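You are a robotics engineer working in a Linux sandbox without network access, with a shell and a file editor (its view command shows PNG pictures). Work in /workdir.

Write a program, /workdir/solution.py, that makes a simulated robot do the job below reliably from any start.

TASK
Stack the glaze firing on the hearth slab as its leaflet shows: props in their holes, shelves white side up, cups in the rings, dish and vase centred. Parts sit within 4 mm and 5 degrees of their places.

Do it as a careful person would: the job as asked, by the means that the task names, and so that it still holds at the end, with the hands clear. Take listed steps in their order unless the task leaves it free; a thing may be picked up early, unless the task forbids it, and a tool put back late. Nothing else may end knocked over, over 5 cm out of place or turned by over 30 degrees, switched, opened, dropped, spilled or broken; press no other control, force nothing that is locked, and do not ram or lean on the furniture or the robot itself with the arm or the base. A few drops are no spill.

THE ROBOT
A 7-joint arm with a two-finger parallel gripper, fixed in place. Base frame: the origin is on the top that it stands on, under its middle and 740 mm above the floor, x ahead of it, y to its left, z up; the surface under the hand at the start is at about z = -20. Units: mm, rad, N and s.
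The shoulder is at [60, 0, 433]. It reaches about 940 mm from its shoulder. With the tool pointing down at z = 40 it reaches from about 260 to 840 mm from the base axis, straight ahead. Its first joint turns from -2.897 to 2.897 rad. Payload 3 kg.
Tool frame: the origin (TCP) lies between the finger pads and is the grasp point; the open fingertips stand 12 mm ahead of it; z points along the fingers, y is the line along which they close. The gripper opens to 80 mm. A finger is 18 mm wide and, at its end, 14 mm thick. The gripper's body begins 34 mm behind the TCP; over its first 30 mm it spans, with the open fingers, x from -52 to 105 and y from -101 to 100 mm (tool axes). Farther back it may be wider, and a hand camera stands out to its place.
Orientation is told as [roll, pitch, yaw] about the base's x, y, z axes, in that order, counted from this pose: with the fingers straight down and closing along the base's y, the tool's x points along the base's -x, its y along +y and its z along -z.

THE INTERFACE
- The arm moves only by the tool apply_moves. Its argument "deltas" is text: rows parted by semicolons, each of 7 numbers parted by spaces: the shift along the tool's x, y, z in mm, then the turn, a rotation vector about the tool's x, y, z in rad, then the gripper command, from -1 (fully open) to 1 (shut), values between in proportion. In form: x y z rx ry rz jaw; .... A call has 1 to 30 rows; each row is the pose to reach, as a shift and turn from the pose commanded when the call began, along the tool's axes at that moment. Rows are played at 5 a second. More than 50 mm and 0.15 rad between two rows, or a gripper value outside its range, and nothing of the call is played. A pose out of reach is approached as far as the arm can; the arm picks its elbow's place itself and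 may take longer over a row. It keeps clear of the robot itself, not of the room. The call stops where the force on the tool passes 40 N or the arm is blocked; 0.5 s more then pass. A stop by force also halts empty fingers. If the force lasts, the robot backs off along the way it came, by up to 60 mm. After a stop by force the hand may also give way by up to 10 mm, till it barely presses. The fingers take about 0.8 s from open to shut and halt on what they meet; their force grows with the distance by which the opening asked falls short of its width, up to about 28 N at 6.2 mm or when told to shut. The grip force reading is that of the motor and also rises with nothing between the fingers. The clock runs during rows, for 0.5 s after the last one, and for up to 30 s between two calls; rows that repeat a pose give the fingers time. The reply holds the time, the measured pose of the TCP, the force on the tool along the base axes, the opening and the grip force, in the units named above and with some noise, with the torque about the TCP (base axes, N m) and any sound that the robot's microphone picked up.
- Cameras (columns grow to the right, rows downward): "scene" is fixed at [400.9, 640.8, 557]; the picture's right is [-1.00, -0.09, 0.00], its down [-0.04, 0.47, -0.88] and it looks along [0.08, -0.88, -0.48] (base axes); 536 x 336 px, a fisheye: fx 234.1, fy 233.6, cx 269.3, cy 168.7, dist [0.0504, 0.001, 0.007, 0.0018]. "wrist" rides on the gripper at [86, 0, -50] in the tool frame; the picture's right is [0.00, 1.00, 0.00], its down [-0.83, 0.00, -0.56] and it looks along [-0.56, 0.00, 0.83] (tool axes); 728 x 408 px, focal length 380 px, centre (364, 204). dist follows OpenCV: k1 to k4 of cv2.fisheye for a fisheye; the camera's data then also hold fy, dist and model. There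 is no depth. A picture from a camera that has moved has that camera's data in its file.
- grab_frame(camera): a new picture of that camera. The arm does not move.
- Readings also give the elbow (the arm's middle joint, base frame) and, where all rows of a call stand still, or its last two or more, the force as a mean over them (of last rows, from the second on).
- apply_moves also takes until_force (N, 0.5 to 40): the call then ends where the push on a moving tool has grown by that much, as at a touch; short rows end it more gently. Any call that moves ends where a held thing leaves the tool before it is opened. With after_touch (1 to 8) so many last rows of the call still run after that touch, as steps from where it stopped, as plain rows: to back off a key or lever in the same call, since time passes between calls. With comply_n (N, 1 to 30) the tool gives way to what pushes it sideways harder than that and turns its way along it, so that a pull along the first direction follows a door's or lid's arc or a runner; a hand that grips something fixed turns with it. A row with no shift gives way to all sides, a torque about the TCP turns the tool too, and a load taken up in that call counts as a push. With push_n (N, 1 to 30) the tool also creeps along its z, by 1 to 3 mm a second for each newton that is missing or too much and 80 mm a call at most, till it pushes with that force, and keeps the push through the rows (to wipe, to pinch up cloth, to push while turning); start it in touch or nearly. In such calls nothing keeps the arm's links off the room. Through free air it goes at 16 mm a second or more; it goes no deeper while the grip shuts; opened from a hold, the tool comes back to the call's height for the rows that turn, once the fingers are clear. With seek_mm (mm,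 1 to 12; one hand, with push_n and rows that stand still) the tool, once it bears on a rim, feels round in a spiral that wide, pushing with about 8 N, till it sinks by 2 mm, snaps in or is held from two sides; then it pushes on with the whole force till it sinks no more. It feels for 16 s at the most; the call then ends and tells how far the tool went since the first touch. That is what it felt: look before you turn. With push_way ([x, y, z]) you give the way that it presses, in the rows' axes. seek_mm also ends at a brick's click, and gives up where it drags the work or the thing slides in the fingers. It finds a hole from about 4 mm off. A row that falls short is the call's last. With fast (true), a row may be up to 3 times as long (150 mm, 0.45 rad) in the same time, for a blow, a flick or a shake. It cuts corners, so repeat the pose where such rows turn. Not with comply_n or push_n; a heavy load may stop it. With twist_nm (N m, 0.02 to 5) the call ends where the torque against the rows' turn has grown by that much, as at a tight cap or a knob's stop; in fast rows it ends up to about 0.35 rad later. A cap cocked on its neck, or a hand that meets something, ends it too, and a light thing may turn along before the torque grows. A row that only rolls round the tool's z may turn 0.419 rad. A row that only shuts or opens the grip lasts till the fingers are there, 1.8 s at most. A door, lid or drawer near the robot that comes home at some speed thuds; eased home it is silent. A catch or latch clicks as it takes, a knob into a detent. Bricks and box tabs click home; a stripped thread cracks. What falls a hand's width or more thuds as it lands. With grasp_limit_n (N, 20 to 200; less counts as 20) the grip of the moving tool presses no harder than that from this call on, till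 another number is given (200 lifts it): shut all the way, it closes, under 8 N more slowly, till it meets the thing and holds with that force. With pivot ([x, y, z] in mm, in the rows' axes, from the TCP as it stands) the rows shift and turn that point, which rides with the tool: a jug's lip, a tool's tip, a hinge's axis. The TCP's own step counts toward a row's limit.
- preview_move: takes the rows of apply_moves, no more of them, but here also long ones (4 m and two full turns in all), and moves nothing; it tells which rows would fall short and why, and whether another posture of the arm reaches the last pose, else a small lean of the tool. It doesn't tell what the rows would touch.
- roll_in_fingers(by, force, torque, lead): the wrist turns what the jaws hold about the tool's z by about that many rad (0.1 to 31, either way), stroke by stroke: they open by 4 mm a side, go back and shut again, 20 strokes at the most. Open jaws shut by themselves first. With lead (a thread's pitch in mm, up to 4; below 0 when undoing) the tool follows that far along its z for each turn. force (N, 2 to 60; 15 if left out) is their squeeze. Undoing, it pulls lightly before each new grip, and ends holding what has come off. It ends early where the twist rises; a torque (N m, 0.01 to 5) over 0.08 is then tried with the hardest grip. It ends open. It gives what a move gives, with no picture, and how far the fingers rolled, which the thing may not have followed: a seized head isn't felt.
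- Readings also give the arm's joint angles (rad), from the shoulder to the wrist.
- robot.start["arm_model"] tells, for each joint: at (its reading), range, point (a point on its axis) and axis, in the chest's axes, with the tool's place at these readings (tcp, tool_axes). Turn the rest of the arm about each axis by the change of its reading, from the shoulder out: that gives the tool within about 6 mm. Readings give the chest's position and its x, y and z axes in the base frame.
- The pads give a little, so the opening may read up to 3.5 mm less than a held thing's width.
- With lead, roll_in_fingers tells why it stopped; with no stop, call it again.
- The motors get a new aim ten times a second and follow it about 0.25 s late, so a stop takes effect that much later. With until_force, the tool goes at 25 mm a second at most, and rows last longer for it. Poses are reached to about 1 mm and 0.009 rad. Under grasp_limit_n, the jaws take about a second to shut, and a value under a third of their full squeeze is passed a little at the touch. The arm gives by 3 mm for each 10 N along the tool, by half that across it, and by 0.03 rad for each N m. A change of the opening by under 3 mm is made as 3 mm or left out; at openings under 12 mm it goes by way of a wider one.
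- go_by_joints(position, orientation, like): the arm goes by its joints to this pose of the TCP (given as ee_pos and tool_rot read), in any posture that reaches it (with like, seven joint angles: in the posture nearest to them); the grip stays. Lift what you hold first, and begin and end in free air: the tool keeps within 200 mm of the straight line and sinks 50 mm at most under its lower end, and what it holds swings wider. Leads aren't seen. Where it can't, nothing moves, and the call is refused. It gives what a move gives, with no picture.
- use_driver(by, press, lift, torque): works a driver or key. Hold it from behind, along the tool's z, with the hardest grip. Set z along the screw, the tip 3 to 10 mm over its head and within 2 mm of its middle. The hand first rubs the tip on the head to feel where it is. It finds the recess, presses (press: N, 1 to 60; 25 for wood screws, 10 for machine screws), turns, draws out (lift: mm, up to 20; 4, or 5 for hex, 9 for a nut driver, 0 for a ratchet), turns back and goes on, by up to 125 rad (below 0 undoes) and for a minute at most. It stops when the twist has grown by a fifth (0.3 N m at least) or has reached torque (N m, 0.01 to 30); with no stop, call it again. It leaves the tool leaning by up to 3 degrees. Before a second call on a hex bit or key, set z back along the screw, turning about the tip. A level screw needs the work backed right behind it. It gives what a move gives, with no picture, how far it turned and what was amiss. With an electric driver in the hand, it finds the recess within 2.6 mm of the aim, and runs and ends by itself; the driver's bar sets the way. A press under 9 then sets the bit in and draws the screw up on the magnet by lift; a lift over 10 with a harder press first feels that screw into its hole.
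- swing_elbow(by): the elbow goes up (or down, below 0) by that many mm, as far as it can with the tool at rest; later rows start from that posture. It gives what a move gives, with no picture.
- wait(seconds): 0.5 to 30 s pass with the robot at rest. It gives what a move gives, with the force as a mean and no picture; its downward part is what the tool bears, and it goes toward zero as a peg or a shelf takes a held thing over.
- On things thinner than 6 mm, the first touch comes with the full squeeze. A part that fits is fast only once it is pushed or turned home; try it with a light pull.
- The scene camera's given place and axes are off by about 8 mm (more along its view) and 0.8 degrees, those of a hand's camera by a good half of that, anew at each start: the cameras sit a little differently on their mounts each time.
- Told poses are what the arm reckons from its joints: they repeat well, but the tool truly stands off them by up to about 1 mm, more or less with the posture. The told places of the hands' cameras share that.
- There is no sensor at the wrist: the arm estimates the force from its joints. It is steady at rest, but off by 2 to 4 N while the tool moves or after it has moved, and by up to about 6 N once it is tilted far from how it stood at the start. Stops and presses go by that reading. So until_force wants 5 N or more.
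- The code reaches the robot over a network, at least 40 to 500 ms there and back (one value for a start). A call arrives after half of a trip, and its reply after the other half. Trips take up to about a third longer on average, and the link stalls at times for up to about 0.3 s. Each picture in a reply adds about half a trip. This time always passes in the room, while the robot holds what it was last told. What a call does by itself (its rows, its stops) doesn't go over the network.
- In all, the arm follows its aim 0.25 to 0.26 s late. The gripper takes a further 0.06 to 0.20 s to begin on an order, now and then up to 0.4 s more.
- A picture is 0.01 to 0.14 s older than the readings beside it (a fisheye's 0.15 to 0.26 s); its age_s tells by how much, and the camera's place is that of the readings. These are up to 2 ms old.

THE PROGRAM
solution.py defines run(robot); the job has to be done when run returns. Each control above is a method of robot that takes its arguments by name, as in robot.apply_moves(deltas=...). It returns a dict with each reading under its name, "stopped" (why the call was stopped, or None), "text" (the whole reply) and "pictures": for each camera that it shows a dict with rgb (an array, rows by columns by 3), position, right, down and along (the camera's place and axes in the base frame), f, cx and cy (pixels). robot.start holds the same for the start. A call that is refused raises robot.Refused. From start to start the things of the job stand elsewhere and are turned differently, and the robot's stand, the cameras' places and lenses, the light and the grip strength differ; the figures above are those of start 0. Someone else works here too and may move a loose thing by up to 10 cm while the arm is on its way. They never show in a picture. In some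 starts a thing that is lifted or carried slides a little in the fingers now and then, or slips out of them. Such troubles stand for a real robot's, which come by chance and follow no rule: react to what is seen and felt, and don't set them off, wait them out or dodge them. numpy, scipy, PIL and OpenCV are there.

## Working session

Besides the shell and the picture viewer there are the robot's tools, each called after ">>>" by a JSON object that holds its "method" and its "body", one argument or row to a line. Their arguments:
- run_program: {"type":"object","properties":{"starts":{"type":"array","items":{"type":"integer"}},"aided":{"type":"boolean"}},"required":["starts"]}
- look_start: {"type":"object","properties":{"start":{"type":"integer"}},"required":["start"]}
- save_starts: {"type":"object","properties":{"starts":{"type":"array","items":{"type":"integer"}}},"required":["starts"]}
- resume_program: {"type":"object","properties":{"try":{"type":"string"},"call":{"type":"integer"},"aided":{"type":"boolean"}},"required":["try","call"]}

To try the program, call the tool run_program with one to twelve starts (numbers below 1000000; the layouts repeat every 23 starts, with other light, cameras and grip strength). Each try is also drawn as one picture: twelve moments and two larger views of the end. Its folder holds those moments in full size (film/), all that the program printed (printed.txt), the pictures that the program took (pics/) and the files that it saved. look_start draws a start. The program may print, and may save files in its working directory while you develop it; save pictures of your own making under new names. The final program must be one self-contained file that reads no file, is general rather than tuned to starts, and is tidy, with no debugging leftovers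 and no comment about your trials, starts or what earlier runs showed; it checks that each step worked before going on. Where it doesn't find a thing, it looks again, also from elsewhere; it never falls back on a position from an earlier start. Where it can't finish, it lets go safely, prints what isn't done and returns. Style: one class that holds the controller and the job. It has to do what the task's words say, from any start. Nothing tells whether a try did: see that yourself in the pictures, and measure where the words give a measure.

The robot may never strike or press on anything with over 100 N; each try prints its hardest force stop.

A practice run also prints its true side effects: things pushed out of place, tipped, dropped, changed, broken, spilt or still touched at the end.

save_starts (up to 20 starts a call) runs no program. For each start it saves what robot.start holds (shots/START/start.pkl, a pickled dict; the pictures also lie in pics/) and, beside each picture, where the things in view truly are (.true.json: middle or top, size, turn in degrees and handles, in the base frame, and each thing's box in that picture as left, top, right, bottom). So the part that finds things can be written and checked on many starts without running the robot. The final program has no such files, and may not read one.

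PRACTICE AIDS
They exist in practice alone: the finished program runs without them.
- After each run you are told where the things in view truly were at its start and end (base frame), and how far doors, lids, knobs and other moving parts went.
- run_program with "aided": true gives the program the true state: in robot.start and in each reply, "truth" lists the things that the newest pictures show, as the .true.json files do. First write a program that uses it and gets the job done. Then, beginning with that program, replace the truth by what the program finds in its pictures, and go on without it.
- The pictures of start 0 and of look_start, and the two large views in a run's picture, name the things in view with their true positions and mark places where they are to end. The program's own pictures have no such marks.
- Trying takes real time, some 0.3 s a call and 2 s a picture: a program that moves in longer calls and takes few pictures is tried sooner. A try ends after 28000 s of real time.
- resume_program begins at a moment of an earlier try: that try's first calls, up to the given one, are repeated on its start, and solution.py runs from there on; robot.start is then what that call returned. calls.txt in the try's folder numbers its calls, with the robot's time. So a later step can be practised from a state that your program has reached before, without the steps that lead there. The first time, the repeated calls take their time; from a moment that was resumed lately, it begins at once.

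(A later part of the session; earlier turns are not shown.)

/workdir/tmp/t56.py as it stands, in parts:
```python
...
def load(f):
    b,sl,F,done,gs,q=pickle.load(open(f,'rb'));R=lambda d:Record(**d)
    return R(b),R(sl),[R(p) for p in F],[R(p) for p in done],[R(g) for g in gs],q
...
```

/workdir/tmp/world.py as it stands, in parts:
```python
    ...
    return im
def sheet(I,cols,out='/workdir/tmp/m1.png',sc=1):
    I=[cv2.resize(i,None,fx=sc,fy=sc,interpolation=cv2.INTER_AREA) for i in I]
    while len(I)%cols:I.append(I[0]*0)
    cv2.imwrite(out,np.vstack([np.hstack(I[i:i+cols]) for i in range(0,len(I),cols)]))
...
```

```bash
cd /workdir; cat src/p4_ctrl*
```

```text
# ---------------------------------------------------------------- the controller and the job

# The leaflet's steps: the kind of part, its tier, the places on that tier and their height over the slab.
CENTRE = np.zeros((1, 3))
LEAFLET = [("tall", 0, HOLES, 35.0), ("cup", 0, RINGS, 20.5), ("shelf", 0, CENTRE, 75.0),
           ("short", 1, HOLES, 102.5), ("dish", 1, CENTRE, 95.0), ("shelf", 1, CENTRE, 130.0),
           ("vase", 2, CENTRE, 176.0)]

# Views in the board's frame: a target, the way to look, the distance and the axis that lies across the picture.
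SLAB_VIEWS = [((0, 0, 17), (-0.6, -0.2, -1), 260, 1), ((0, 0, 17), (0, -0.6, -1), 220, 0),
              ((0, 0, 17), (0.6, 0, -1), 240, 1), ((0, 0, 17), (0, 0.5, -1), 200, 0)]
BENCH_VIEWS = ([((x, 45, 0), (0, 0.3, -1), 360, 0) for x in (-340, -120, 100, 370)]
               + [((340, -80, 0), (-0.3, 0, -1), 330, 1), ((230, 30, 0), (0.7, 0, -1), 320, 1)]
               + [((x, -115, 0), (0, 0.1, -1), 360, 0) for x in (340, 130, -100, -330)]
               + [((x, -35, 0), (0, -0.35, -1), 360, 0) for x in (-330, -100, 130, 340)])
NOOK_VIEWS = ([((400, y, 0), (-0.35, 0, -1), 330, 1) for y in (-100, 100)]
              + [((x, 110, 0), (0.45, 0, -1), 330, 1) for x in (260, 60, -140, -340)]
              + [((x, -40, 0), (-0.5, 0, -1), 380, 1) for x in (-400, -200, 0, 200)])
SAFE_Z, PARTS_TOP, SEATED, MOVES, SETBACKS = 350.0, 85.0, 2.4, 40, 14
FOLLOWED = 0.6  # the share of the stack's offset that a part follows, so that the pegs' play does not add up


def name_of(thing):
    return thing.kind + " prop" * (thing.kind in PROPS)


class Setback(Exception):
    """A step did not work; the job goes on after a fresh look at the spot named, or else at the whole bench."""

    def __init__(self, why, spot=None):
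        super().__init__(why)
        self.spot = spot


class Stuck(Exception):
    """The job cannot go on."""


class KilnStacker:
    def __init__(self, robot):
        self.robot = robot
        self.opening, self.load, self.held_width, self.hung = 80.0, None, 0.0, UP
        self.board = self.slab = self.reference = None
        self.mount = np.zeros(7)
        self.parts = []
        self.steps = [Record(kind=kind, tier=tier, spot=spot, height=height, part=None)
                      for kind, tier, spots, height in LEAFLET for spot in spots]
        self.note(robot.start)

    # ------------------------------------------------------------ what is known

    def note(self, reply):
        self.q = np.array(reply["joint angles"], float)
        self.tool = body("tool", reply["ee_pos"], Rotation.from_euler("xyz", reply["tool_rot"]).as_matrix() @ TOOL_DOWN)
        self.width, self.stopped = reply["gripper_width"], reply.get("stopped")

    def placed(self):
        return [step.part for step in self.steps if step.part]

    def fixed(self):
        return furniture(self.board, self.slab) + self.placed()

    def obstacles(self, but=None):
        return [thing for thing in self.fixed() + self.parts if thing is not but]

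    def hazards(self):
        """What the arm keeps clear of: all that is known, and the racks' room while a shelf is unaccounted for."""
        lost = "shelf" in self.missing() and not self.load
        return self.obstacles() + [shelf for tilt in RACK_TILTS for shelf in racked_shelves(self.board, tilt) if lost]

    def cover(self):
        return hand_balls(self.width, self.load)

    def ceiling(self):
        """The space in which loose parts may stand."""
        return block(self.board, [-480, -260, -60], [500, 180, PARTS_TOP])

    def support(self, tier):
        return ([self.slab] + [step.part for step in self.steps if step.kind == "shelf"])[tier]

    def goal_of(self, step):
        support = self.support(step.tier) or self.slab
        R = rot(2, np.arctan2(support.R[1, 0], support.R[0, 0]))
        return body(step.kind, [*(support.pos + R @ step.spot)[:2], SLAB_Z + step.height], R)

    def open_steps(self):
        """The places of the first of the leaflet's steps that is not done."""
        undone = [step for step in self.steps if not step.part]
        return [step for step in undone if (step.kind, step.tier) == (undone[0].kind, undone[0].tier)]

    def top_steps(self):
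        """The steps that are done and not covered by a shelf."""
        done = [step for step in self.steps if step.part]
        covered = [step.tier for step in done if step.kind == "shelf"]
        return [step for step in done if step.tier not in covered or (step.kind, step.tier) == ("shelf", covered[-1])]

    def missing(self):
        known = [part.kind for part in self.placed() + self.parts]
        return {kind: count - known.count(kind) for kind, count in COUNTS.items() if count > known.count(kind)}

    # ------------------------------------------------------------ moving

    def moved(self, reply):
        """Takes in a motion's reply, and tells of a load that has left the fingers."""
        self.note(reply)
        if self.load and self.width < self.held_width - 6:
            name, self.load = name_of(self.load), None
            raise Setback(f"the {name} slipped out of the fingers", self.tool.pos * [1, 1, 0])

    def play(self, rows, **options):
        """Plays rows of a pose and an opening."""
        text = []
        for pose, opening in rows:
            step = relative(self.tool, pose)
            text.append(" ".join(f"{value:.4f}" for value in (*step.pos, *turn_of(step.R), 1 - opening / 40)))
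        self.opening = rows[-1][1]
        self.moved(self.robot.apply_moves(deltas=";".join(text), **options))

    def glide(self, *poses, step=20.0, **options):
        """Moves the tool through poses along straight lines; False if it was stopped."""
        rows, last = [], self.tool
        for pose in poses:
            twist = turn_of(last.R.T @ pose.R)
            count = int(max(norm(pose.pos - last.pos) / step, norm(twist) / 0.08)) + 1
            rows += [(body("tool", last.pos + share * (pose.pos - last.pos), last.R @ turn(share * twist)),
                      self.opening) for share in np.linspace(0, 1, count + 1)[1:]]
            last = pose
        for first in range(0, len(rows), 30):
            self.play(rows[first:first + 30], **options)
            if self.stopped:
                return False
        return True

    def set_fingers(self, *openings):
        self.play([(self.tool, float(np.clip(opening, 0, 80))) for opening in openings])

    def swing(self, goal, depth=0):
        """One straight motion of the joints, in pieces so short that the arm cannot stray far from it."""
        tools = tool_at(np.linspace(self.q, goal, 9))
        if depth > 3 or bulge(tools, self.cover()) < (20 if self.load else 30):
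            try:
                orientation = Rotation.from_matrix(tools.R[-1] @ TOOL_DOWN).as_euler("xyz")
                self.moved(self.robot.go_by_joints(position=tools.pos[-1].tolist(), orientation=orientation.tolist(),
                                                   like=goal.tolist()))
                return not self.stopped and np.abs(self.q - goal).max() < 0.35
            except self.robot.Refused:
                if depth > 2:
                    return self.glide(*[body("tool", p, R) for p, R in zip(tools.pos[1:], tools.R[1:])])
        return self.swing((self.q + goal) / 2, depth + 1) and self.swing(goal, depth + 1)

    def travel(self, goal):
        """Goes to a posture, clear of all things and with a round load over the board; False if it doesn't."""
        if np.abs(goal - self.q).max() < 0.02:
            return True
        task = self.q, goal, self.cover(), self.hazards(), self.ceiling()
        rolls = self.load and self.load.kind != "shelf"
        way = (rolls and route(*task, block(self.board, [-370, -130, -60], [370, 130, 2000]))) or route(*task)
        return way is not None and all(self.swing(q) for q in way)

    def rise(self):
        """Lifts the hand over the parts, if that is free."""
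        up = shifted(self.tool, np.linspace(0, 1, 6)[:, None] * np.clip(220 - self.tool.pos[2], 0, 120) * UP)
        room = gap(up.pos, up.R, self.cover(), self.hazards())
        if room.min() >= min(room[0] - 1, 8) and norm(up.pos[-1] - up.pos[0]) > 5:
            self.glide(body("tool", up.pos[-1], up.R), until_force=15)

    # ------------------------------------------------------------ looking

    def picture(self, told=None):
        if told is None:
            self.moved(self.robot.wait(seconds=0.5))
            told = self.robot.grab_frame(camera="wrist")["pictures"]["wrist"]
        return develop(Record(rgb=told["rgb"], tool=body("tool", self.tool.pos, told_axes(told)), width=self.width,
                              f=told["f"], centre=np.array([told["cx"], told["cy"]]) - 0.5))

    def look_from(self, spots):
        """Pictures of places, each given in the board's frame by a target, a direction and a distance."""
        if self.opening < 75:
            self.set_fingers(80)
        views = []
        for target, direction, reach, wide in spots:
            options = viewpoints(to_world(self.board, target), self.board.R @ direction, reach,
                                 None if wide is None else self.board.R[:, wide], self.q, self.cover(),
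                                 self.hazards() + [self.ceiling()])
            if any(self.travel(q) for q in options[:3]):
                views.append(self.picture())
        return views

    def look_round(self, spot, reach=290):
        """Pictures of a spot from three sides."""
        directions = 0.5 * heading(np.arctan2(spot[1], spot[0]) + np.radians([-85, 0, 85])) - UP
        return self.look_from([(to_local(self.board, spot), d @ self.board.R, reach, None) for d in directions])

    def find_slab(self):
        """Looks round from a safe height till the slab shows."""
        found = spot_slab(self.picture(self.robot.start["pictures"]["wrist"]), self.mount)
        self.glide(shifted(self.tool, max(SAFE_Z - self.tool.pos[2], 0) * UP), step=40)
        first = last = np.arctan2(self.tool.pos[1], self.tool.pos[0])
        yaw = 0.0
        for radius, aside in itertools.product((400, 520), np.radians([0, 35, -35, 70, -70, 110, -110])):
            if found:
                break
            bearing = np.clip(first + aside, -1.6, 2.4)
            shares = np.linspace(0, 1, int(abs(bearing - last) / 0.3) + 2)[1:]
            self.glide(*[body("tool", radius * heading(last + share * (bearing - last)) + SAFE_Z * UP,
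                              rot(2, yaw + share * (bearing - yaw)) @ TOOL_DOWN) for share in shares], step=45)
            last = yaw = bearing
            found = spot_slab(self.picture(), self.mount)
        if not found:
            raise Stuck("the hearth slab is nowhere in sight")
        self.slab, self.board = found, body("board", found.pos * [1, 1, 0], found.R)

    def calibrate(self):
        """Measures the camera's mount on the slab; gives the pictures taken, which show the whole bench."""
        for enough in (0.9, 0.8, 0.7):
            self.parts = racked_shelves(self.board)
            close = self.look_from(SLAB_VIEWS)
            rough = rough_calibration(self.slab, close, self.mount)
            self.slab, self.board = rough.thing, body("board", rough.thing.pos * [1, 1, 0], rough.thing.R)
            views = self.look_from(BENCH_VIEWS)
            fine = fit(rough.thing, close + views, rough.mount, self.parts, (10, 10, 0.05, 0.001, 0.001, 0.03),
                       (6, 4, 2.5, 1.5, 1), mount_slack=(8, 8, 10, 0.012, 0.012, 0.012, 2))
            if fine.share > 0.5:
                self.mount = fine.mount
            if fine.share > enough:
                self.slab, self.parts = fine.thing, []
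                self.board = body("board", self.slab.pos * [1, 1, 0], self.slab.R)
                self.reference = slab_shade(close + views, self.mount, self.fixed())
                return views
        raise Stuck("the camera could not be calibrated on the slab")

    def match(self, thing, views, slack):
        """A known thing's fit to pictures, within a slack about its known pose."""
        others = [other for other in self.obstacles(thing)
                  if thing is not self.slab or other.kind != "block" or other.name != "slab"]
        others += [carried(views[0].tool, self.load)] if self.load else []
        return fit(thing, views, self.mount, others, slack, (4, 2.5, 1.5))

    def stands(self, thing, views):
        """Whether pictures show a known thing in its known place; None if they show too little of it."""
        views = close_to(thing, views)
        rise = 2 if thing.kind == "shelf" and len(views) > 1 else 0.2
        result = self.match(thing, views, (2, 2, rise, 0.015, 0.015, 0.02))
        return None if result.count < 40 else bool(result.share > 0.55 and in_place(result.thing, thing))

    def aligned(self, view):
        """A picture with its place corrected by the slab, where that shows."""
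        result = self.match(self.slab, [view], (2, 2, 0.1, 0.0005, 0.0005, 0.002))
        if result.count < 18 or result.share < 0.8 or not close_to(self.slab, [view]):
            return view
        return Record(**{**vars(view), "tool": shifted(view.tool, self.slab.pos - result.thing.pos)})

    def check_slab(self, views):
        """Follows the slab, if it has been shifted."""
        if self.stands(self.slab, views) is not False:
            return
        guesses = [self.slab, *filter(None, (spot_slab(view, self.mount) for view in views))]
        others = self.placed() + self.parts
        result = max((fit(guess, views, self.mount, others, (8, 8, 0.05, 0.001, 0.001, 0.06), (12, 8, 4, 2.5, 1.5))
                      for guess in guesses), key=lambda entry: entry.met.sum())
        if result.count > 60 and result.share > 0.65:
            self.slab = result.thing

    def remeasure(self, part, views):
        """A part as pictures show it now: as it was if they agree or show too little of it, None if it has gone."""
        if part.sure and self.stands(part, views) is not False:
            return part
        others, views = self.obstacles(part), close_to(part, views)
        if part.kind == "shelf":
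            result = refind_shelf(part, views, self.mount, others)
        else:
            result = best_fit([part], views, self.mount, others, part.kind)
        if result.count < 40:
            return doubted(part)
        if result.share < 0.55:
            return None
        return measured(result, others) if len(result.edges) > 1 else doubted(part)

    def take_stock(self, views):
        """Brings what is known of the slab, the stack and the loose parts up to date with new pictures."""
        self.check_slab(views)
        views = [self.aligned(view) for view in views]
        for step in self.top_steps():
            if step.part and self.stands(step.part, views) is False:
                for other in self.steps:
                    if other.part and (other is step or (step.kind == "shelf" and other.tier > step.tier)):
                        self.parts.append(doubted(other.part))
                        other.part = None
        for part in list(self.parts):
            now = self.remeasure(part, views)
            self.parts = [other for other in self.parts if other is not part] + ([now] if now else [])
        if "shelf" in self.missing():
            self.parts += find_shelves(views, self.mount, self.obstacles(), self.reference, self.board,
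                                       self.missing()["shelf"])
        if set(self.missing()) - {"shelf"}:
            self.parts += find_parts(views, self.mount, self.obstacles(), self.reference,
                                     search_places(self.board, self.obstacles()), self.missing())
        for step in self.steps:
            if not step.part and self.support(step.tier):
                step.part = next((part for part in self.parts if part.sure and in_place(part, self.goal_of(step))),
                                 None)
                self.parts = [part for part in self.parts if part is not step.part]

    def search(self, views):
        """Takes stock, and looks again from elsewhere for parts that are missing or were poorly seen."""
        self.take_stock(views)
        for spots in (NOOK_VIEWS, BENCH_VIEWS) if len(views) > 6 else (BENCH_VIEWS, NOOK_VIEWS):
            if self.missing():
                self.take_stock(self.look_from(spots))
        for spot in [part.pos for part in self.parts if not part.sure]:
            if any(not part.sure and norm(part.pos - spot) < 20 for part in self.parts):
                self.take_stock(self.look_round(spot))

    # ------------------------------------------------------------ handling

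    def sighted_shift(self, part):
        """How far a part that is about to be taken lies from where it is expected; None if it isn't there."""
        result = self.match(part, [self.picture()], (1, 1, 0.1, 0.005, 0.005, 0.005))
        shift = result.thing.pos - part.pos
        if result.count < 15:
            return np.zeros(3)
        return shift if result.share > 0.45 and norm(shift) < 4 else None

    def take(self, move):
        """Grasps a part and lifts it off its place."""
        stand, part, name = move.take, move.part, name_of(move.part)
        self.set_fingers(stand.opening)
        if not self.travel(stand.q_back):
            raise Setback(f"the arm did not get to the {name}", None if self.stopped else part.pos)
        shift = self.sighted_shift(part)
        if shift is None:
            raise Setback(f"the {name} is not where it was", part.pos)
        tool = shifted(stand.tool, shift * (part.kind != "shelf"))
        if not self.glide(backed(tool, STAND_OFF - 10), tool, step=6, until_force=14):
            trouble = f"the hand met something on its way to the {name}"
        elif self.sighted_shift(part) is None:
            trouble = f"the {name} is not between the fingers"
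        else:
            slowly = np.arange(stand.opening - 4, move.grip.width, -4) if stand.opening > move.grip.width + 30 else []
            self.set_fingers(*slowly, 0)
            trouble = None if -5 < self.width - move.grip.width < 3 else f"the fingers did not close well on the {name}"
        if trouble:
            self.set_fingers(stand.opening)
            self.glide(backed(tool, STAND_OFF))
            raise Setback(trouble, part.pos)
        self.parts = [other for other in self.parts if other is not part]
        self.load = relative(self.tool, shifted(stand.part, tool.pos - stand.tool.pos))
        self.load.pos[1] = 0.0  # the fingers centre what they close on
        self.held_width, self.hung = self.width, -self.tool.R[2]
        self.glide(shifted(tool, 0.2 * stand.lift), step=4)
        self.glide(shifted(tool, stand.lift), step=14)

    def check_load(self, view):
        """Measures how the load sits in the fingers, where it may have slid."""
        seen = carried(view.tool, self.load), view, self.mount, self.obstacles()
        if self.load.kind == "shelf":
            self.load = relative(view.tool, fit_held_shelf(*seen, self.hung))
        else:
            self.load = relative(view.tool, fit_held(*seen, (self.hung, -view.tool.R[2])))

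    def stack_shift(self, view, spot):
        """How far a spot on top of the stack seems to lie off its known place; None if the stack isn't there."""
        things = [step.part for step in self.top_steps() if step.kind in ("shelf", *PROPS)]
        things += [] if any(thing.kind == "shelf" for thing in things) else [self.slab]
        fits = [(thing, self.match(thing, [view], (1, 1, 0.2, 0.001, 0.001, 0.008))) for thing in things]
        fits = [(thing, result) for thing, result in fits if result.count >= 15]
        if sum(result.count for _, result in fits) > 80 and max(result.share for _, result in fits) < 0.35:
            return None
        total, weights = np.zeros(3), 10.0
        for thing, result in fits:
            shift = to_world(result.thing, to_local(thing, spot)) - spot
            weight = result.met.sum() * (result.share > 0.6) * (norm(shift) < 3.5)
            total, weights = total + weight * shift, weights + weight
        return total * [1, 1, 0] / weights

    def touch_down(self, tool, way):
        """Lowers the load from just above till it touches; gives how far short of the tool's pose that was."""
        self.glide(shifted(tool, 7 * way), shifted(tool, -1.5 * way), step=1.5, until_force=8)
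        return (self.tool.pos - tool.pos) @ way

    def feel_for_hole(self, tool, early):
        """Sets a prop down at spots along the way it may have slid, till its peg sinks; False if it never does."""
        along, best = unit(np.cross(tool.R[:, 1], UP)), tool
        for offset in (4.5, -4.5, 9, -9):
            self.glide(shifted(self.tool, 5 * UP), step=5)
            spot = shifted(tool, offset * along + max(early - 6, 0) * UP)
            self.glide(shifted(spot, 10 * UP), step=5, until_force=10)
            height = self.touch_down(spot, UP) + max(early - 6, 0)
            if height < max(SEATED, early - 2.8):
                return True
            if height > early + 2.8:
                self.glide(shifted(self.tool, 5 * UP), shifted(best, (height + 5) * UP), step=5)
                return self.touch_down(shifted(best, early * UP), UP) < 1.5
        return False

    def lower(self, stand, onto_stack):
        """Brings the load down on its place, by sight and then by touch; tells what kept it from there, or None."""
        if not self.travel(stand.q_up):
            return "way"
        way = unit(stand.lift)
        for high in (True, False):
            view = self.picture()
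            self.check_load(view)
            shift = self.stack_shift(view, stand.part.pos) if onto_stack else np.zeros(3)
            tool = carried(shifted(stand.part, 0 if shift is None else FOLLOWED * shift), inverse(self.load, "tool"))
            if shift is None:
                trouble = "stack"
            elif norm(tool.pos - stand.tool.pos) > 7 or norm(turn_of(tool.R @ stand.tool.R.T)) > 0.1:
                trouble = "grip"
            elif high:
                free = self.glide(shifted(tool, 0.8 * stand.lift), shifted(tool, 10 * way), step=6, until_force=12)
                trouble = None if free else "touch"
            else:
                early = self.touch_down(tool, way)
                pegged = onto_stack and self.load.kind in PROPS
                seated = (early < SEATED or self.feel_for_hole(tool, early)) if pegged else early < 7
                trouble = None if seated else "touch"
            if trouble:
                sunk = max((stand.tool.pos + stand.lift - self.tool.pos) @ way, 0)
                self.glide(shifted(self.tool, sunk * way), step=10)
                return trouble
        return None

    def release(self, opening):
        """Opens the fingers, slowly where the load sinks with them, and backs away."""
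        steps = np.arange(self.width + 3.5, opening - 2, 3.5) if self.load.kind == "shelf" else []
        self.load = None
        self.set_fingers(*steps, opening)
        tool = self.tool
        self.glide(backed(tool, 20), step=8)
        self.glide(backed(tool, STAND_OFF))

    def stand_for(self, place):
        """How to set the load down at a place, as it now sits in the fingers."""
        grip = Record(tool=inverse(self.load, "tool"), width=self.held_width)
        return plan_put(place, grip, self.q, self.obstacles())

    def put(self, move, onto_stack):
        """Sets the load at its goal; where that fails, somewhere from where it can be taken anew."""
        stand, goal = move.put, move.goal
        for _ in range(4):
            trouble = self.lower(stand, onto_stack)
            if not trouble:
                return self.release(stand.opening)
            stand = trouble != "stack" and self.stand_for(goal)
            if not stand:
                break
        if goal.kind == "shelf":
            askew = [body("shelf", goal.pos + PEG * UP, rot(2, angle * DEG) @ goal.R) for angle in (7, -7, 14, -14)]
            places = askew * (trouble != "stack") + [move.part]
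        else:
            places = [move.part, *itertools.chain(*resting_places(goal.kind, self.board, self.obstacles()))]
        for place in places:
            stand = self.stand_for(place)
            if stand and not self.lower(stand, False):
                self.release(stand.opening)
                self.parts.append(doubted(place))
                raise Setback(f"the {name_of(goal)} would not go to its place", goal.pos)
        raise Stuck(f"there is no way to set the {name_of(goal)} down")

    def push(self, stroke):
        """Shoves a part out of a place where no grip gets at it."""
        self.set_fingers(stroke.opening)
        if self.travel(stroke.q_back) and self.sighted_shift(stroke.part) is not None:
            if self.glide(backed(stroke.tool, STAND_OFF - 10), stroke.tool, step=6, until_force=10):
                self.glide(shifted(stroke.tool, stroke.lift), step=4, until_force=7)
                self.glide(stroke.tool, step=8)
            self.glide(backed(stroke.tool, STAND_OFF))
        raise Setback(f"the {name_of(stroke.part)} had to be pushed out", stroke.part.pos + stroke.lift)

    def confirm(self, step):
        """Whether one picture shows a part in its place, and its neighbours still in theirs."""
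        views = [self.aligned(self.picture())]
        return self.stands(step.part, views) and all(self.stands(other.part, views) is not False
                                                     for other in self.top_steps() if other is not step)

    def let_go(self):
        """Lowers what the hand still holds till it touches, and leaves it there."""
        self.glide(shifted(self.tool, -300 * UP), step=5, until_force=8)
        self.release(self.width + 20)

    # ------------------------------------------------------------ the job

    def inspect_stack(self):
        top = max([SLAB_Z] + [part.pos[2] for part in self.placed()])
        self.search(self.look_round(np.r_[self.slab.pos[:2], top], 270))

    def early_move(self):
        """Before the stack is begun, a move that brings a part out from where the stack would box it in."""
        for part in self.parts if not self.placed() else []:
            before = itertools.takewhile(lambda step: step.kind != part.kind, self.steps)
            stack = [self.goal_of(step) for step in before]
            if part.kind != "shelf" and stack and norm((part.pos - self.slab.pos)[:2]) < 230:
                if boxed_in(part, self.q, self.fixed() + stack + racked_shelves(self.board)[:1], 9):
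                    move = plan_detour(part, [], self.board, self.q, self.obstacles(part))
                    if move:
                        return move
        return None

    def advance(self):
        """Makes one move toward the next of the leaflet's steps."""
        if "shelf" in self.missing():
            raise Setback("a shelf is not to be seen")
        steps = self.open_steps()
        goals = [self.goal_of(step) for step in steps]
        scene = self.parts, self.fixed(), self.board, self.q
        move = self.early_move() or choose_move(goals, *scene) or make_room(goals, *scene)
        if not move:
            stroke = choose_push(goals, self.parts, self.fixed(), self.q)
            if stroke:
                self.push(stroke)
            spot = next((part.pos for part in self.parts if part.kind == steps[0].kind), None)
            raise Setback(f"there is no way to bring a {name_of(steps[0])} to its place", spot)
        step = next((step for step, goal in zip(steps, goals) if goal is move.goal), None)
        self.take(move)
        self.put(move, step is not None)
        part = doubted(move.goal)
        if not step:
            self.parts.append(part)
            return self.search(self.look_round(part.pos))
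        step.part = part
        following = self.open_steps()
        if part.kind == "shelf" or not following or following[0].kind == "shelf" or not self.confirm(step):
            self.inspect_stack()

    def stack(self):
        self.find_slab()
        self.search(self.calibrate())
        setbacks, doubt = 0, None
        for _ in range(MOVES):
            try:
                if doubt:
                    self.rise()
                    self.search(self.look_from(BENCH_VIEWS) if doubt.spot is None else self.look_round(doubt.spot, 320))
                    doubt = None
                if not self.open_steps():
                    return
                self.advance()
            except Setback as setback:
                print(f"Looking again: {setback}.")
                setbacks, doubt = setbacks + (4 if setback.spot is None else 1), setback
                if setbacks > SETBACKS:
                    break
        raise Stuck("too many tries went wrong")

    def run(self):
        try:
            self.stack()
            print("The firing is stacked.")
        except (Stuck, self.robot.Refused) as reason:
            undone = [name_of(step) for step in self.steps if not step.part]
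            print(f"Stopped: {reason}. Not in place: {', '.join(undone)}.")
            with contextlib.suppress(Setback, self.robot.Refused):
                if self.load:
                    self.let_go()
```

```bash
cd /workdir; grep grab_frame runs/036_start214/calls.txt | awk '{print $1, $2}' > tmp/g.txt; ls runs/036_start214/pics/*_wrist.png | xargs -n1 basename | tail -n +2 > tmp/p.txt; paste tmp/g.txt tmp/p.txt | sed -n 50,80p; cat tmp/sv.py
```

```text
223 402.5	255_wrist.png
230 417.4	262_wrist.png
233 422.1	266_wrist.png
244 439.8	277_wrist.png
247 445.6	281_wrist.png
256 464.4	290_wrist.png
259 468.7	294_wrist.png
262 472.3	297_wrist.png
267 490.4	302_wrist.png
270 495.1	306_wrist.png
278 504.7	314_wrist.png
281 508.1	317_wrist.png
287 515.3	323_wrist.png
294 529.6	331_wrist.png
297 534.6	334_wrist.png
306 547.1	343_wrist.png
309 550.5	347_wrist.png
321 567.7	359_wrist.png
330 580.6	369_wrist.png
333 584.0	372_wrist.png
343 603.2	382_wrist.png
347 609.9	386_wrist.png
350 613.8	390_wrist.png
355 651.0	396_wrist.png
358 654.9	399_wrist.png
363 665.9	404_wrist.png
366 670.2	407_wrist.png
370 676.6	411_wrist.png
374 682.9	416_wrist.png
377 686.4	419_wrist.png
380 690.4	422_wrist.png
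"""sv.py run start cols scale n n n... : montage of saved views with the known state drawn"""
import sys;sys.path.insert(0,'/workdir/tmp')
from world import *
def lv(run,s,n):
    d=pickle.load(open(f'/workdir/runs/{run}_start{s}/v{n:03d}.pkl','rb'))
    v=develop(Record(rgb=d['rgb'],tool=body('tool',d['pos'],d['R']),width=d['width'],f=d['f'],centre=np.array([363.5,203.5]),truth=d['truth'],n=n,st=Record(**d['state'])))
    return v
def known(v):
    T=[s.part for s in v.st.steps if s.part]+list(v.st.parts)
    if v.st.load:T.append(carried(v.tool,v.st.load))
    return T
if __name__=='__main__':
    run,s,cols,sc=sys.argv[1],sys.argv[2],int(sys.argv[3]),float(sys.argv[4]);I=[]
    for a in sys.argv[5:]:
        v=lv(run,s,int(a.rstrip('r')));im=draw(v,v.st.mount,[] if a.endswith('r') else known(v),sc=1)
        cv2.putText(im,a,(5,20),0,.7,(0,255,255),2);I.append(im)
    sheet(I,cols,sc=sc)
```

```bash
cd /workdir; cat > tmp/pm.py <<'E'
"""pm.py run start cols scale n... : montage of raw pics"""
import sys,cv2,numpy as np,json
run,s,cols,sc=sys.argv[1],sys.argv[2],int(sys.argv[3]),float(sys.argv[4]);I=[]
for a in sys.argv[5:]:
    p=f'/workdir/runs/{run}_start{s}/pics/{int(a):03d}_wrist'
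    im=cv2.imread(p+'.png');j=json.load(open(p+'.json'))
    im=cv2.resize(im,None,fx=sc,fy=sc,interpolation=cv2.INTER_AREA if sc<1 else cv2.INTER_CUBIC)
    cv2.putText(im,f"{a} {np.round(j['position']).astype(int).tolist()}",(5,20),0,.6,(0,255,255),2);I.append(im)
while len(I)%cols:I.append(I[0]*0)
cv2.imwrite('/workdir/tmp/m1.png',np.vstack([np.hstack(I[i:i+cols]) for i in range(0,len(I),cols)]))
E
python3 tmp/pm.py 036 214 3 0.75 290 294 297 302 306 314 317 323 331 334 343 347 359 369 372
```

```text
(no output)
```

View /workdir/tmp/m1.png

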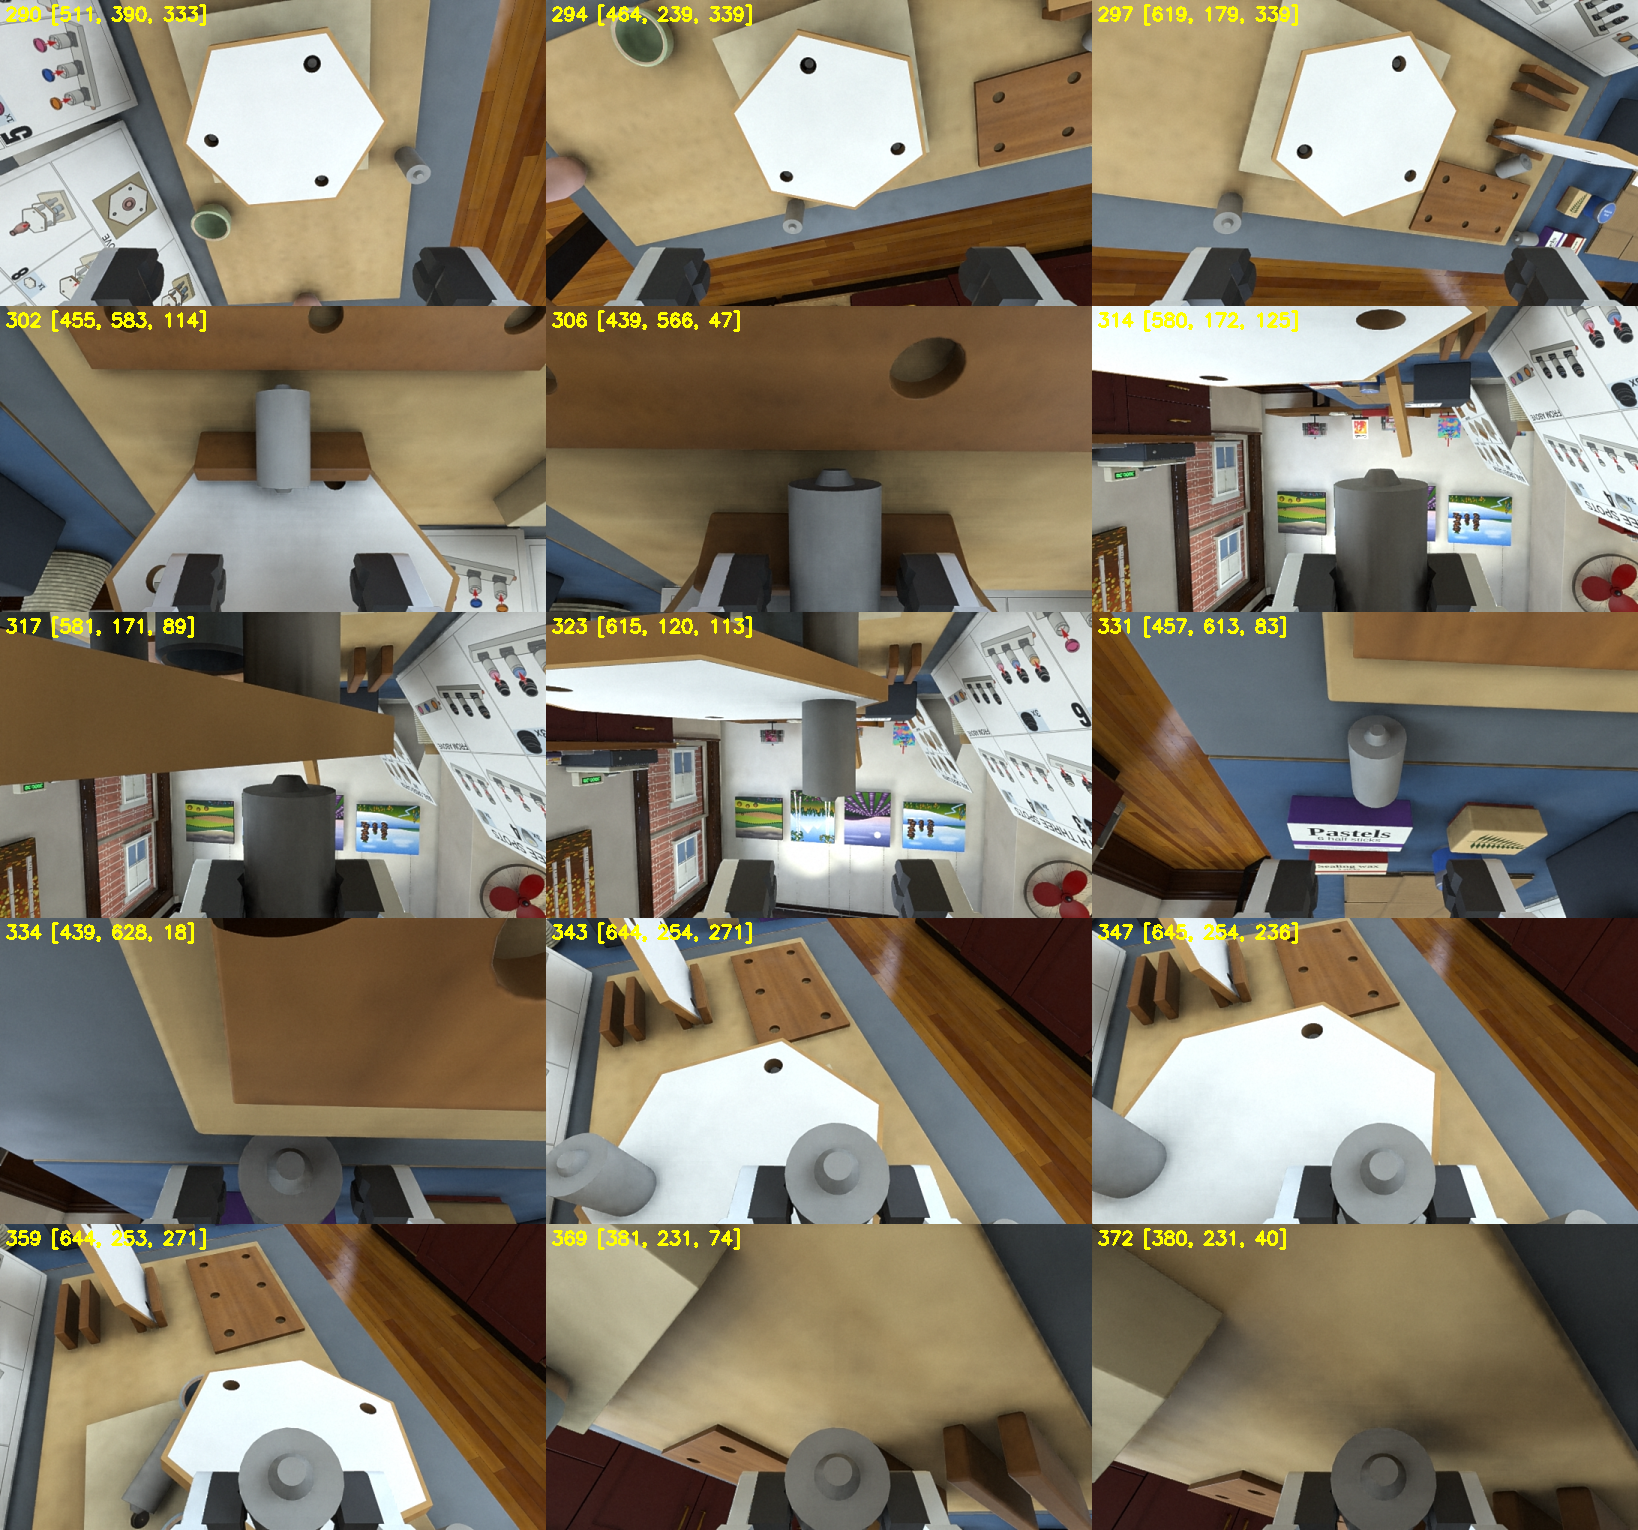

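```bash
cd /workdir; cp solution.py final_v9.py; cat tmp/dev_lib.py tmp/dev_run.py tmp/dev_res.py; cat tmp/resume.txt; cat mk.sh
```

```text
import pickle,time,os,traceback
np.set_printoptions(precision=2,suppress=True,linewidth=200)
LOG=open('log.txt','w')
def log(*a):
    print(*a,file=LOG,flush=True)
def tkind(t):
    n=t['name']
    if n=='kiln shelf': return 'shelf'
    if n=='hearth slab': return 'slab'
    if 'prop' in n: return n.split()[0]
    if 'glazed' in n: return n.split()[-1]
class Spy:
    def __init__(s,r): s.r=r;s.start=r.start;s.Refused=r.Refused;s.last=r.start;s.truth=r.start.get('truth');s.calls=0
    def done(s,name,o,extra=''):
        s.calls+=1;s.last=o
        log('      #%d t%.1f %s'%(s.calls,o['t'],name),np.array(o['ee_pos']),'w%.1f'%o['gripper_width'],'F',np.array(o['ft_force']),o.get('stopped') or '',extra,o.get('sound') or '');return o
    def go_by_joints(s,**k):
        try: o=s.r.go_by_joints(**k);return s.done('joints',o,'dq%.2f'%np.abs(np.array(o['joint angles'])-k['like']).max())
        except s.r.Refused as e: log('      REFUSED',np.array(s.last['joint angles']),np.array(k['like']),str(e)[:150]);raise
    def apply_moves(s,**k): return s.done('moves%d'%(k['deltas'].count(';')+1),s.r.apply_moves(**k))
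    def wait(s,**k): return s.done('wait',s.r.wait(**k))
    def grab_frame(s,**k):
        o=s.r.grab_frame(**k);s.calls+=1;s.truth=o.get('truth');return o
def show(x):
    if isinstance(x,Record) and hasattr(x,'pos'): return '%s%s%s'%(x.kind,np.round(x.pos,1),np.round(x.R[:,2],2))
    if isinstance(x,Record) and hasattr(x,'grip'): return 'move %s -> %s cost %.1f lean %.0f'%(show(x.part),show(x.goal),x.cost,np.degrees(tilt_of(-x.grip.tool.R[:,2])))
    if isinstance(x,Record) and hasattr(x,'share'): return 'fit %s n%d s%.2f'%(show(x.thing),x.count,x.share)
    if isinstance(x,Record) and hasattr(x,'rgb'): return 'v%d'%x.n
    if isinstance(x,Record) and hasattr(x,'q_back'): return 'stand %s q%s open%.0f'%(show(x.tool),x.q,x.opening)
    if isinstance(x,Record): return 'rec'
    if isinstance(x,(list,tuple)) and x and isinstance(x[0],Record): return '['+' '.join(map(show,x))+']'
    if isinstance(x,(list,tuple)) and len(x)>3: return '[..%d]'%len(x)
    return str(x).replace('\n','')[:80]
class Dev(KilnStacker):
    n=0;depth=0;k=0
    def picture(s,told=None):
        v=super().picture(told)
        pickle.dump(dict(rgb=v.rgb,pos=v.tool.pos,R=v.tool.R,width=v.width,truth=s.robot.truth,t=s.robot.last['t'],f=v.f,state=s.state()),open('v%03d.pkl'%s.n,'wb'));v.n=s.n;s.n+=1
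        log('      pic v%d'%v.n)
        return v
    def state(s): return {k:v for k,v in s.__dict__.items() if k not in('robot','depth')}
    def err(s,p):
        T=[t for t in s.robot.truth or [] if tkind(t)==p.kind]
        if not T: return '?'
        t=min(T,key=lambda t:norm(np.array(t['centre'])-p.pos));d=p.pos-t['centre']
        return str(np.round(d,1))+'t%d'%t['tilt'] if norm(d)<40 else '?'
    def advance(s):
        pickle.dump(s.state(),open('state%d.pkl'%s.robot.calls,'wb'));log('STATE',s.robot.calls,'cpu %.0f'%time.process_time())
        if s.robot.calls>800: raise Stuck('dev limit')
        super().advance()
    def take_stock(s,views):
        super().take_stock(views)
        log('   stock slab',show(s.slab),'placed',[(p.kind,s.err(p)) for p in s.placed()],'missing',s.missing())
        for p in s.parts: log('     ',show(p),'s%.2f'%getattr(p,'share',0),getattr(p,'sure',None),s.err(p))
    def check_load(s,view):
        a=s.load;r=super().check_load(view)
        if s.load: log('   load',show(s.load),'change',np.round(pose_error(a,s.load),3),'err',s.err(carried(view.tool,s.load)))
        return r
def traced(name):
    f=getattr(Dev,name)
    def g(s,*a,**k):
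        log(' '*s.depth+'>',name,*map(show,a));s.depth+=1
        try: r=f(s,*a,**k)
        except Exception as e: log(' '*s.depth+'!',name,repr(e));raise
        finally: s.depth-=1
        if r is not None: log(' '*s.depth+'<',name,show(r))
        return r
    setattr(Dev,name,g)
for name in 'touch_down feel_for_hole find_slab calibrate look_round search sighted_shift take stack_shift lower release put confirm let_go inspect_stack rise'.split():
    if hasattr(Dev,name): traced(name)
def traced_fn(name):
    f=globals()[name]
    def g(*a,**k):
        t=time.process_time();r=f(*a,**k);log('    .',name,show(r),'%.1fs'%(time.process_time()-t));return r
    globals()[name]=g
for name in 'choose_move make_room fit_held fit_held_shelf'.split(): traced_fn(name)
_m=Dev.match
def _match(s,thing,*a,**k):
    r=_m(s,thing,*a,**k)
    if r.count: log('    . match',thing.kind,np.round(r.thing.pos-thing.pos,1),'n%d s%.2f'%(r.count,r.share),s.err(r.thing))
    return r
Dev.match=_match


def run(robot):
    k=Dev(Spy(robot))
    try: k.run()
    except Exception:
        log(traceback.format_exc());print(traceback.format_exc()[-600:])
    print('t',k.robot.last['t'],'calls',k.robot.calls,'cpu %.0f'%time.process_time())


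class Resumed(Dev):
    def find_slab(s): pass
    def calibrate(s): pass
    def search(s,v):
        if v is not None: Dev.search(s,v)
def run(robot):
    k=Resumed(Spy(robot))
    st=pickle.load(open(open('/workdir/tmp/resume.txt').read().strip(),'rb'))
    k.__dict__.update({a:b for a,b in st.items() if a not in('n','k')});k.note(robot.start)
    try: k.run()
    except Exception:
        log(traceback.format_exc());print(traceback.format_exc()[-600:])
    print('t',k.robot.last['t'],'calls',k.robot.calls,'cpu %.0f'%time.process_time())
/workdir/runs/023_start96/state350.pkl
#!/bin/sh
cd /workdir; cat src/p0_head.py src/p1_geom.py src/p2_vision.py src/p2b_find.py src/p3_plan.py src/p4_ctrl.py ${@:-src/p5_run.py} > solution.py; python3 -c "import solution"
```

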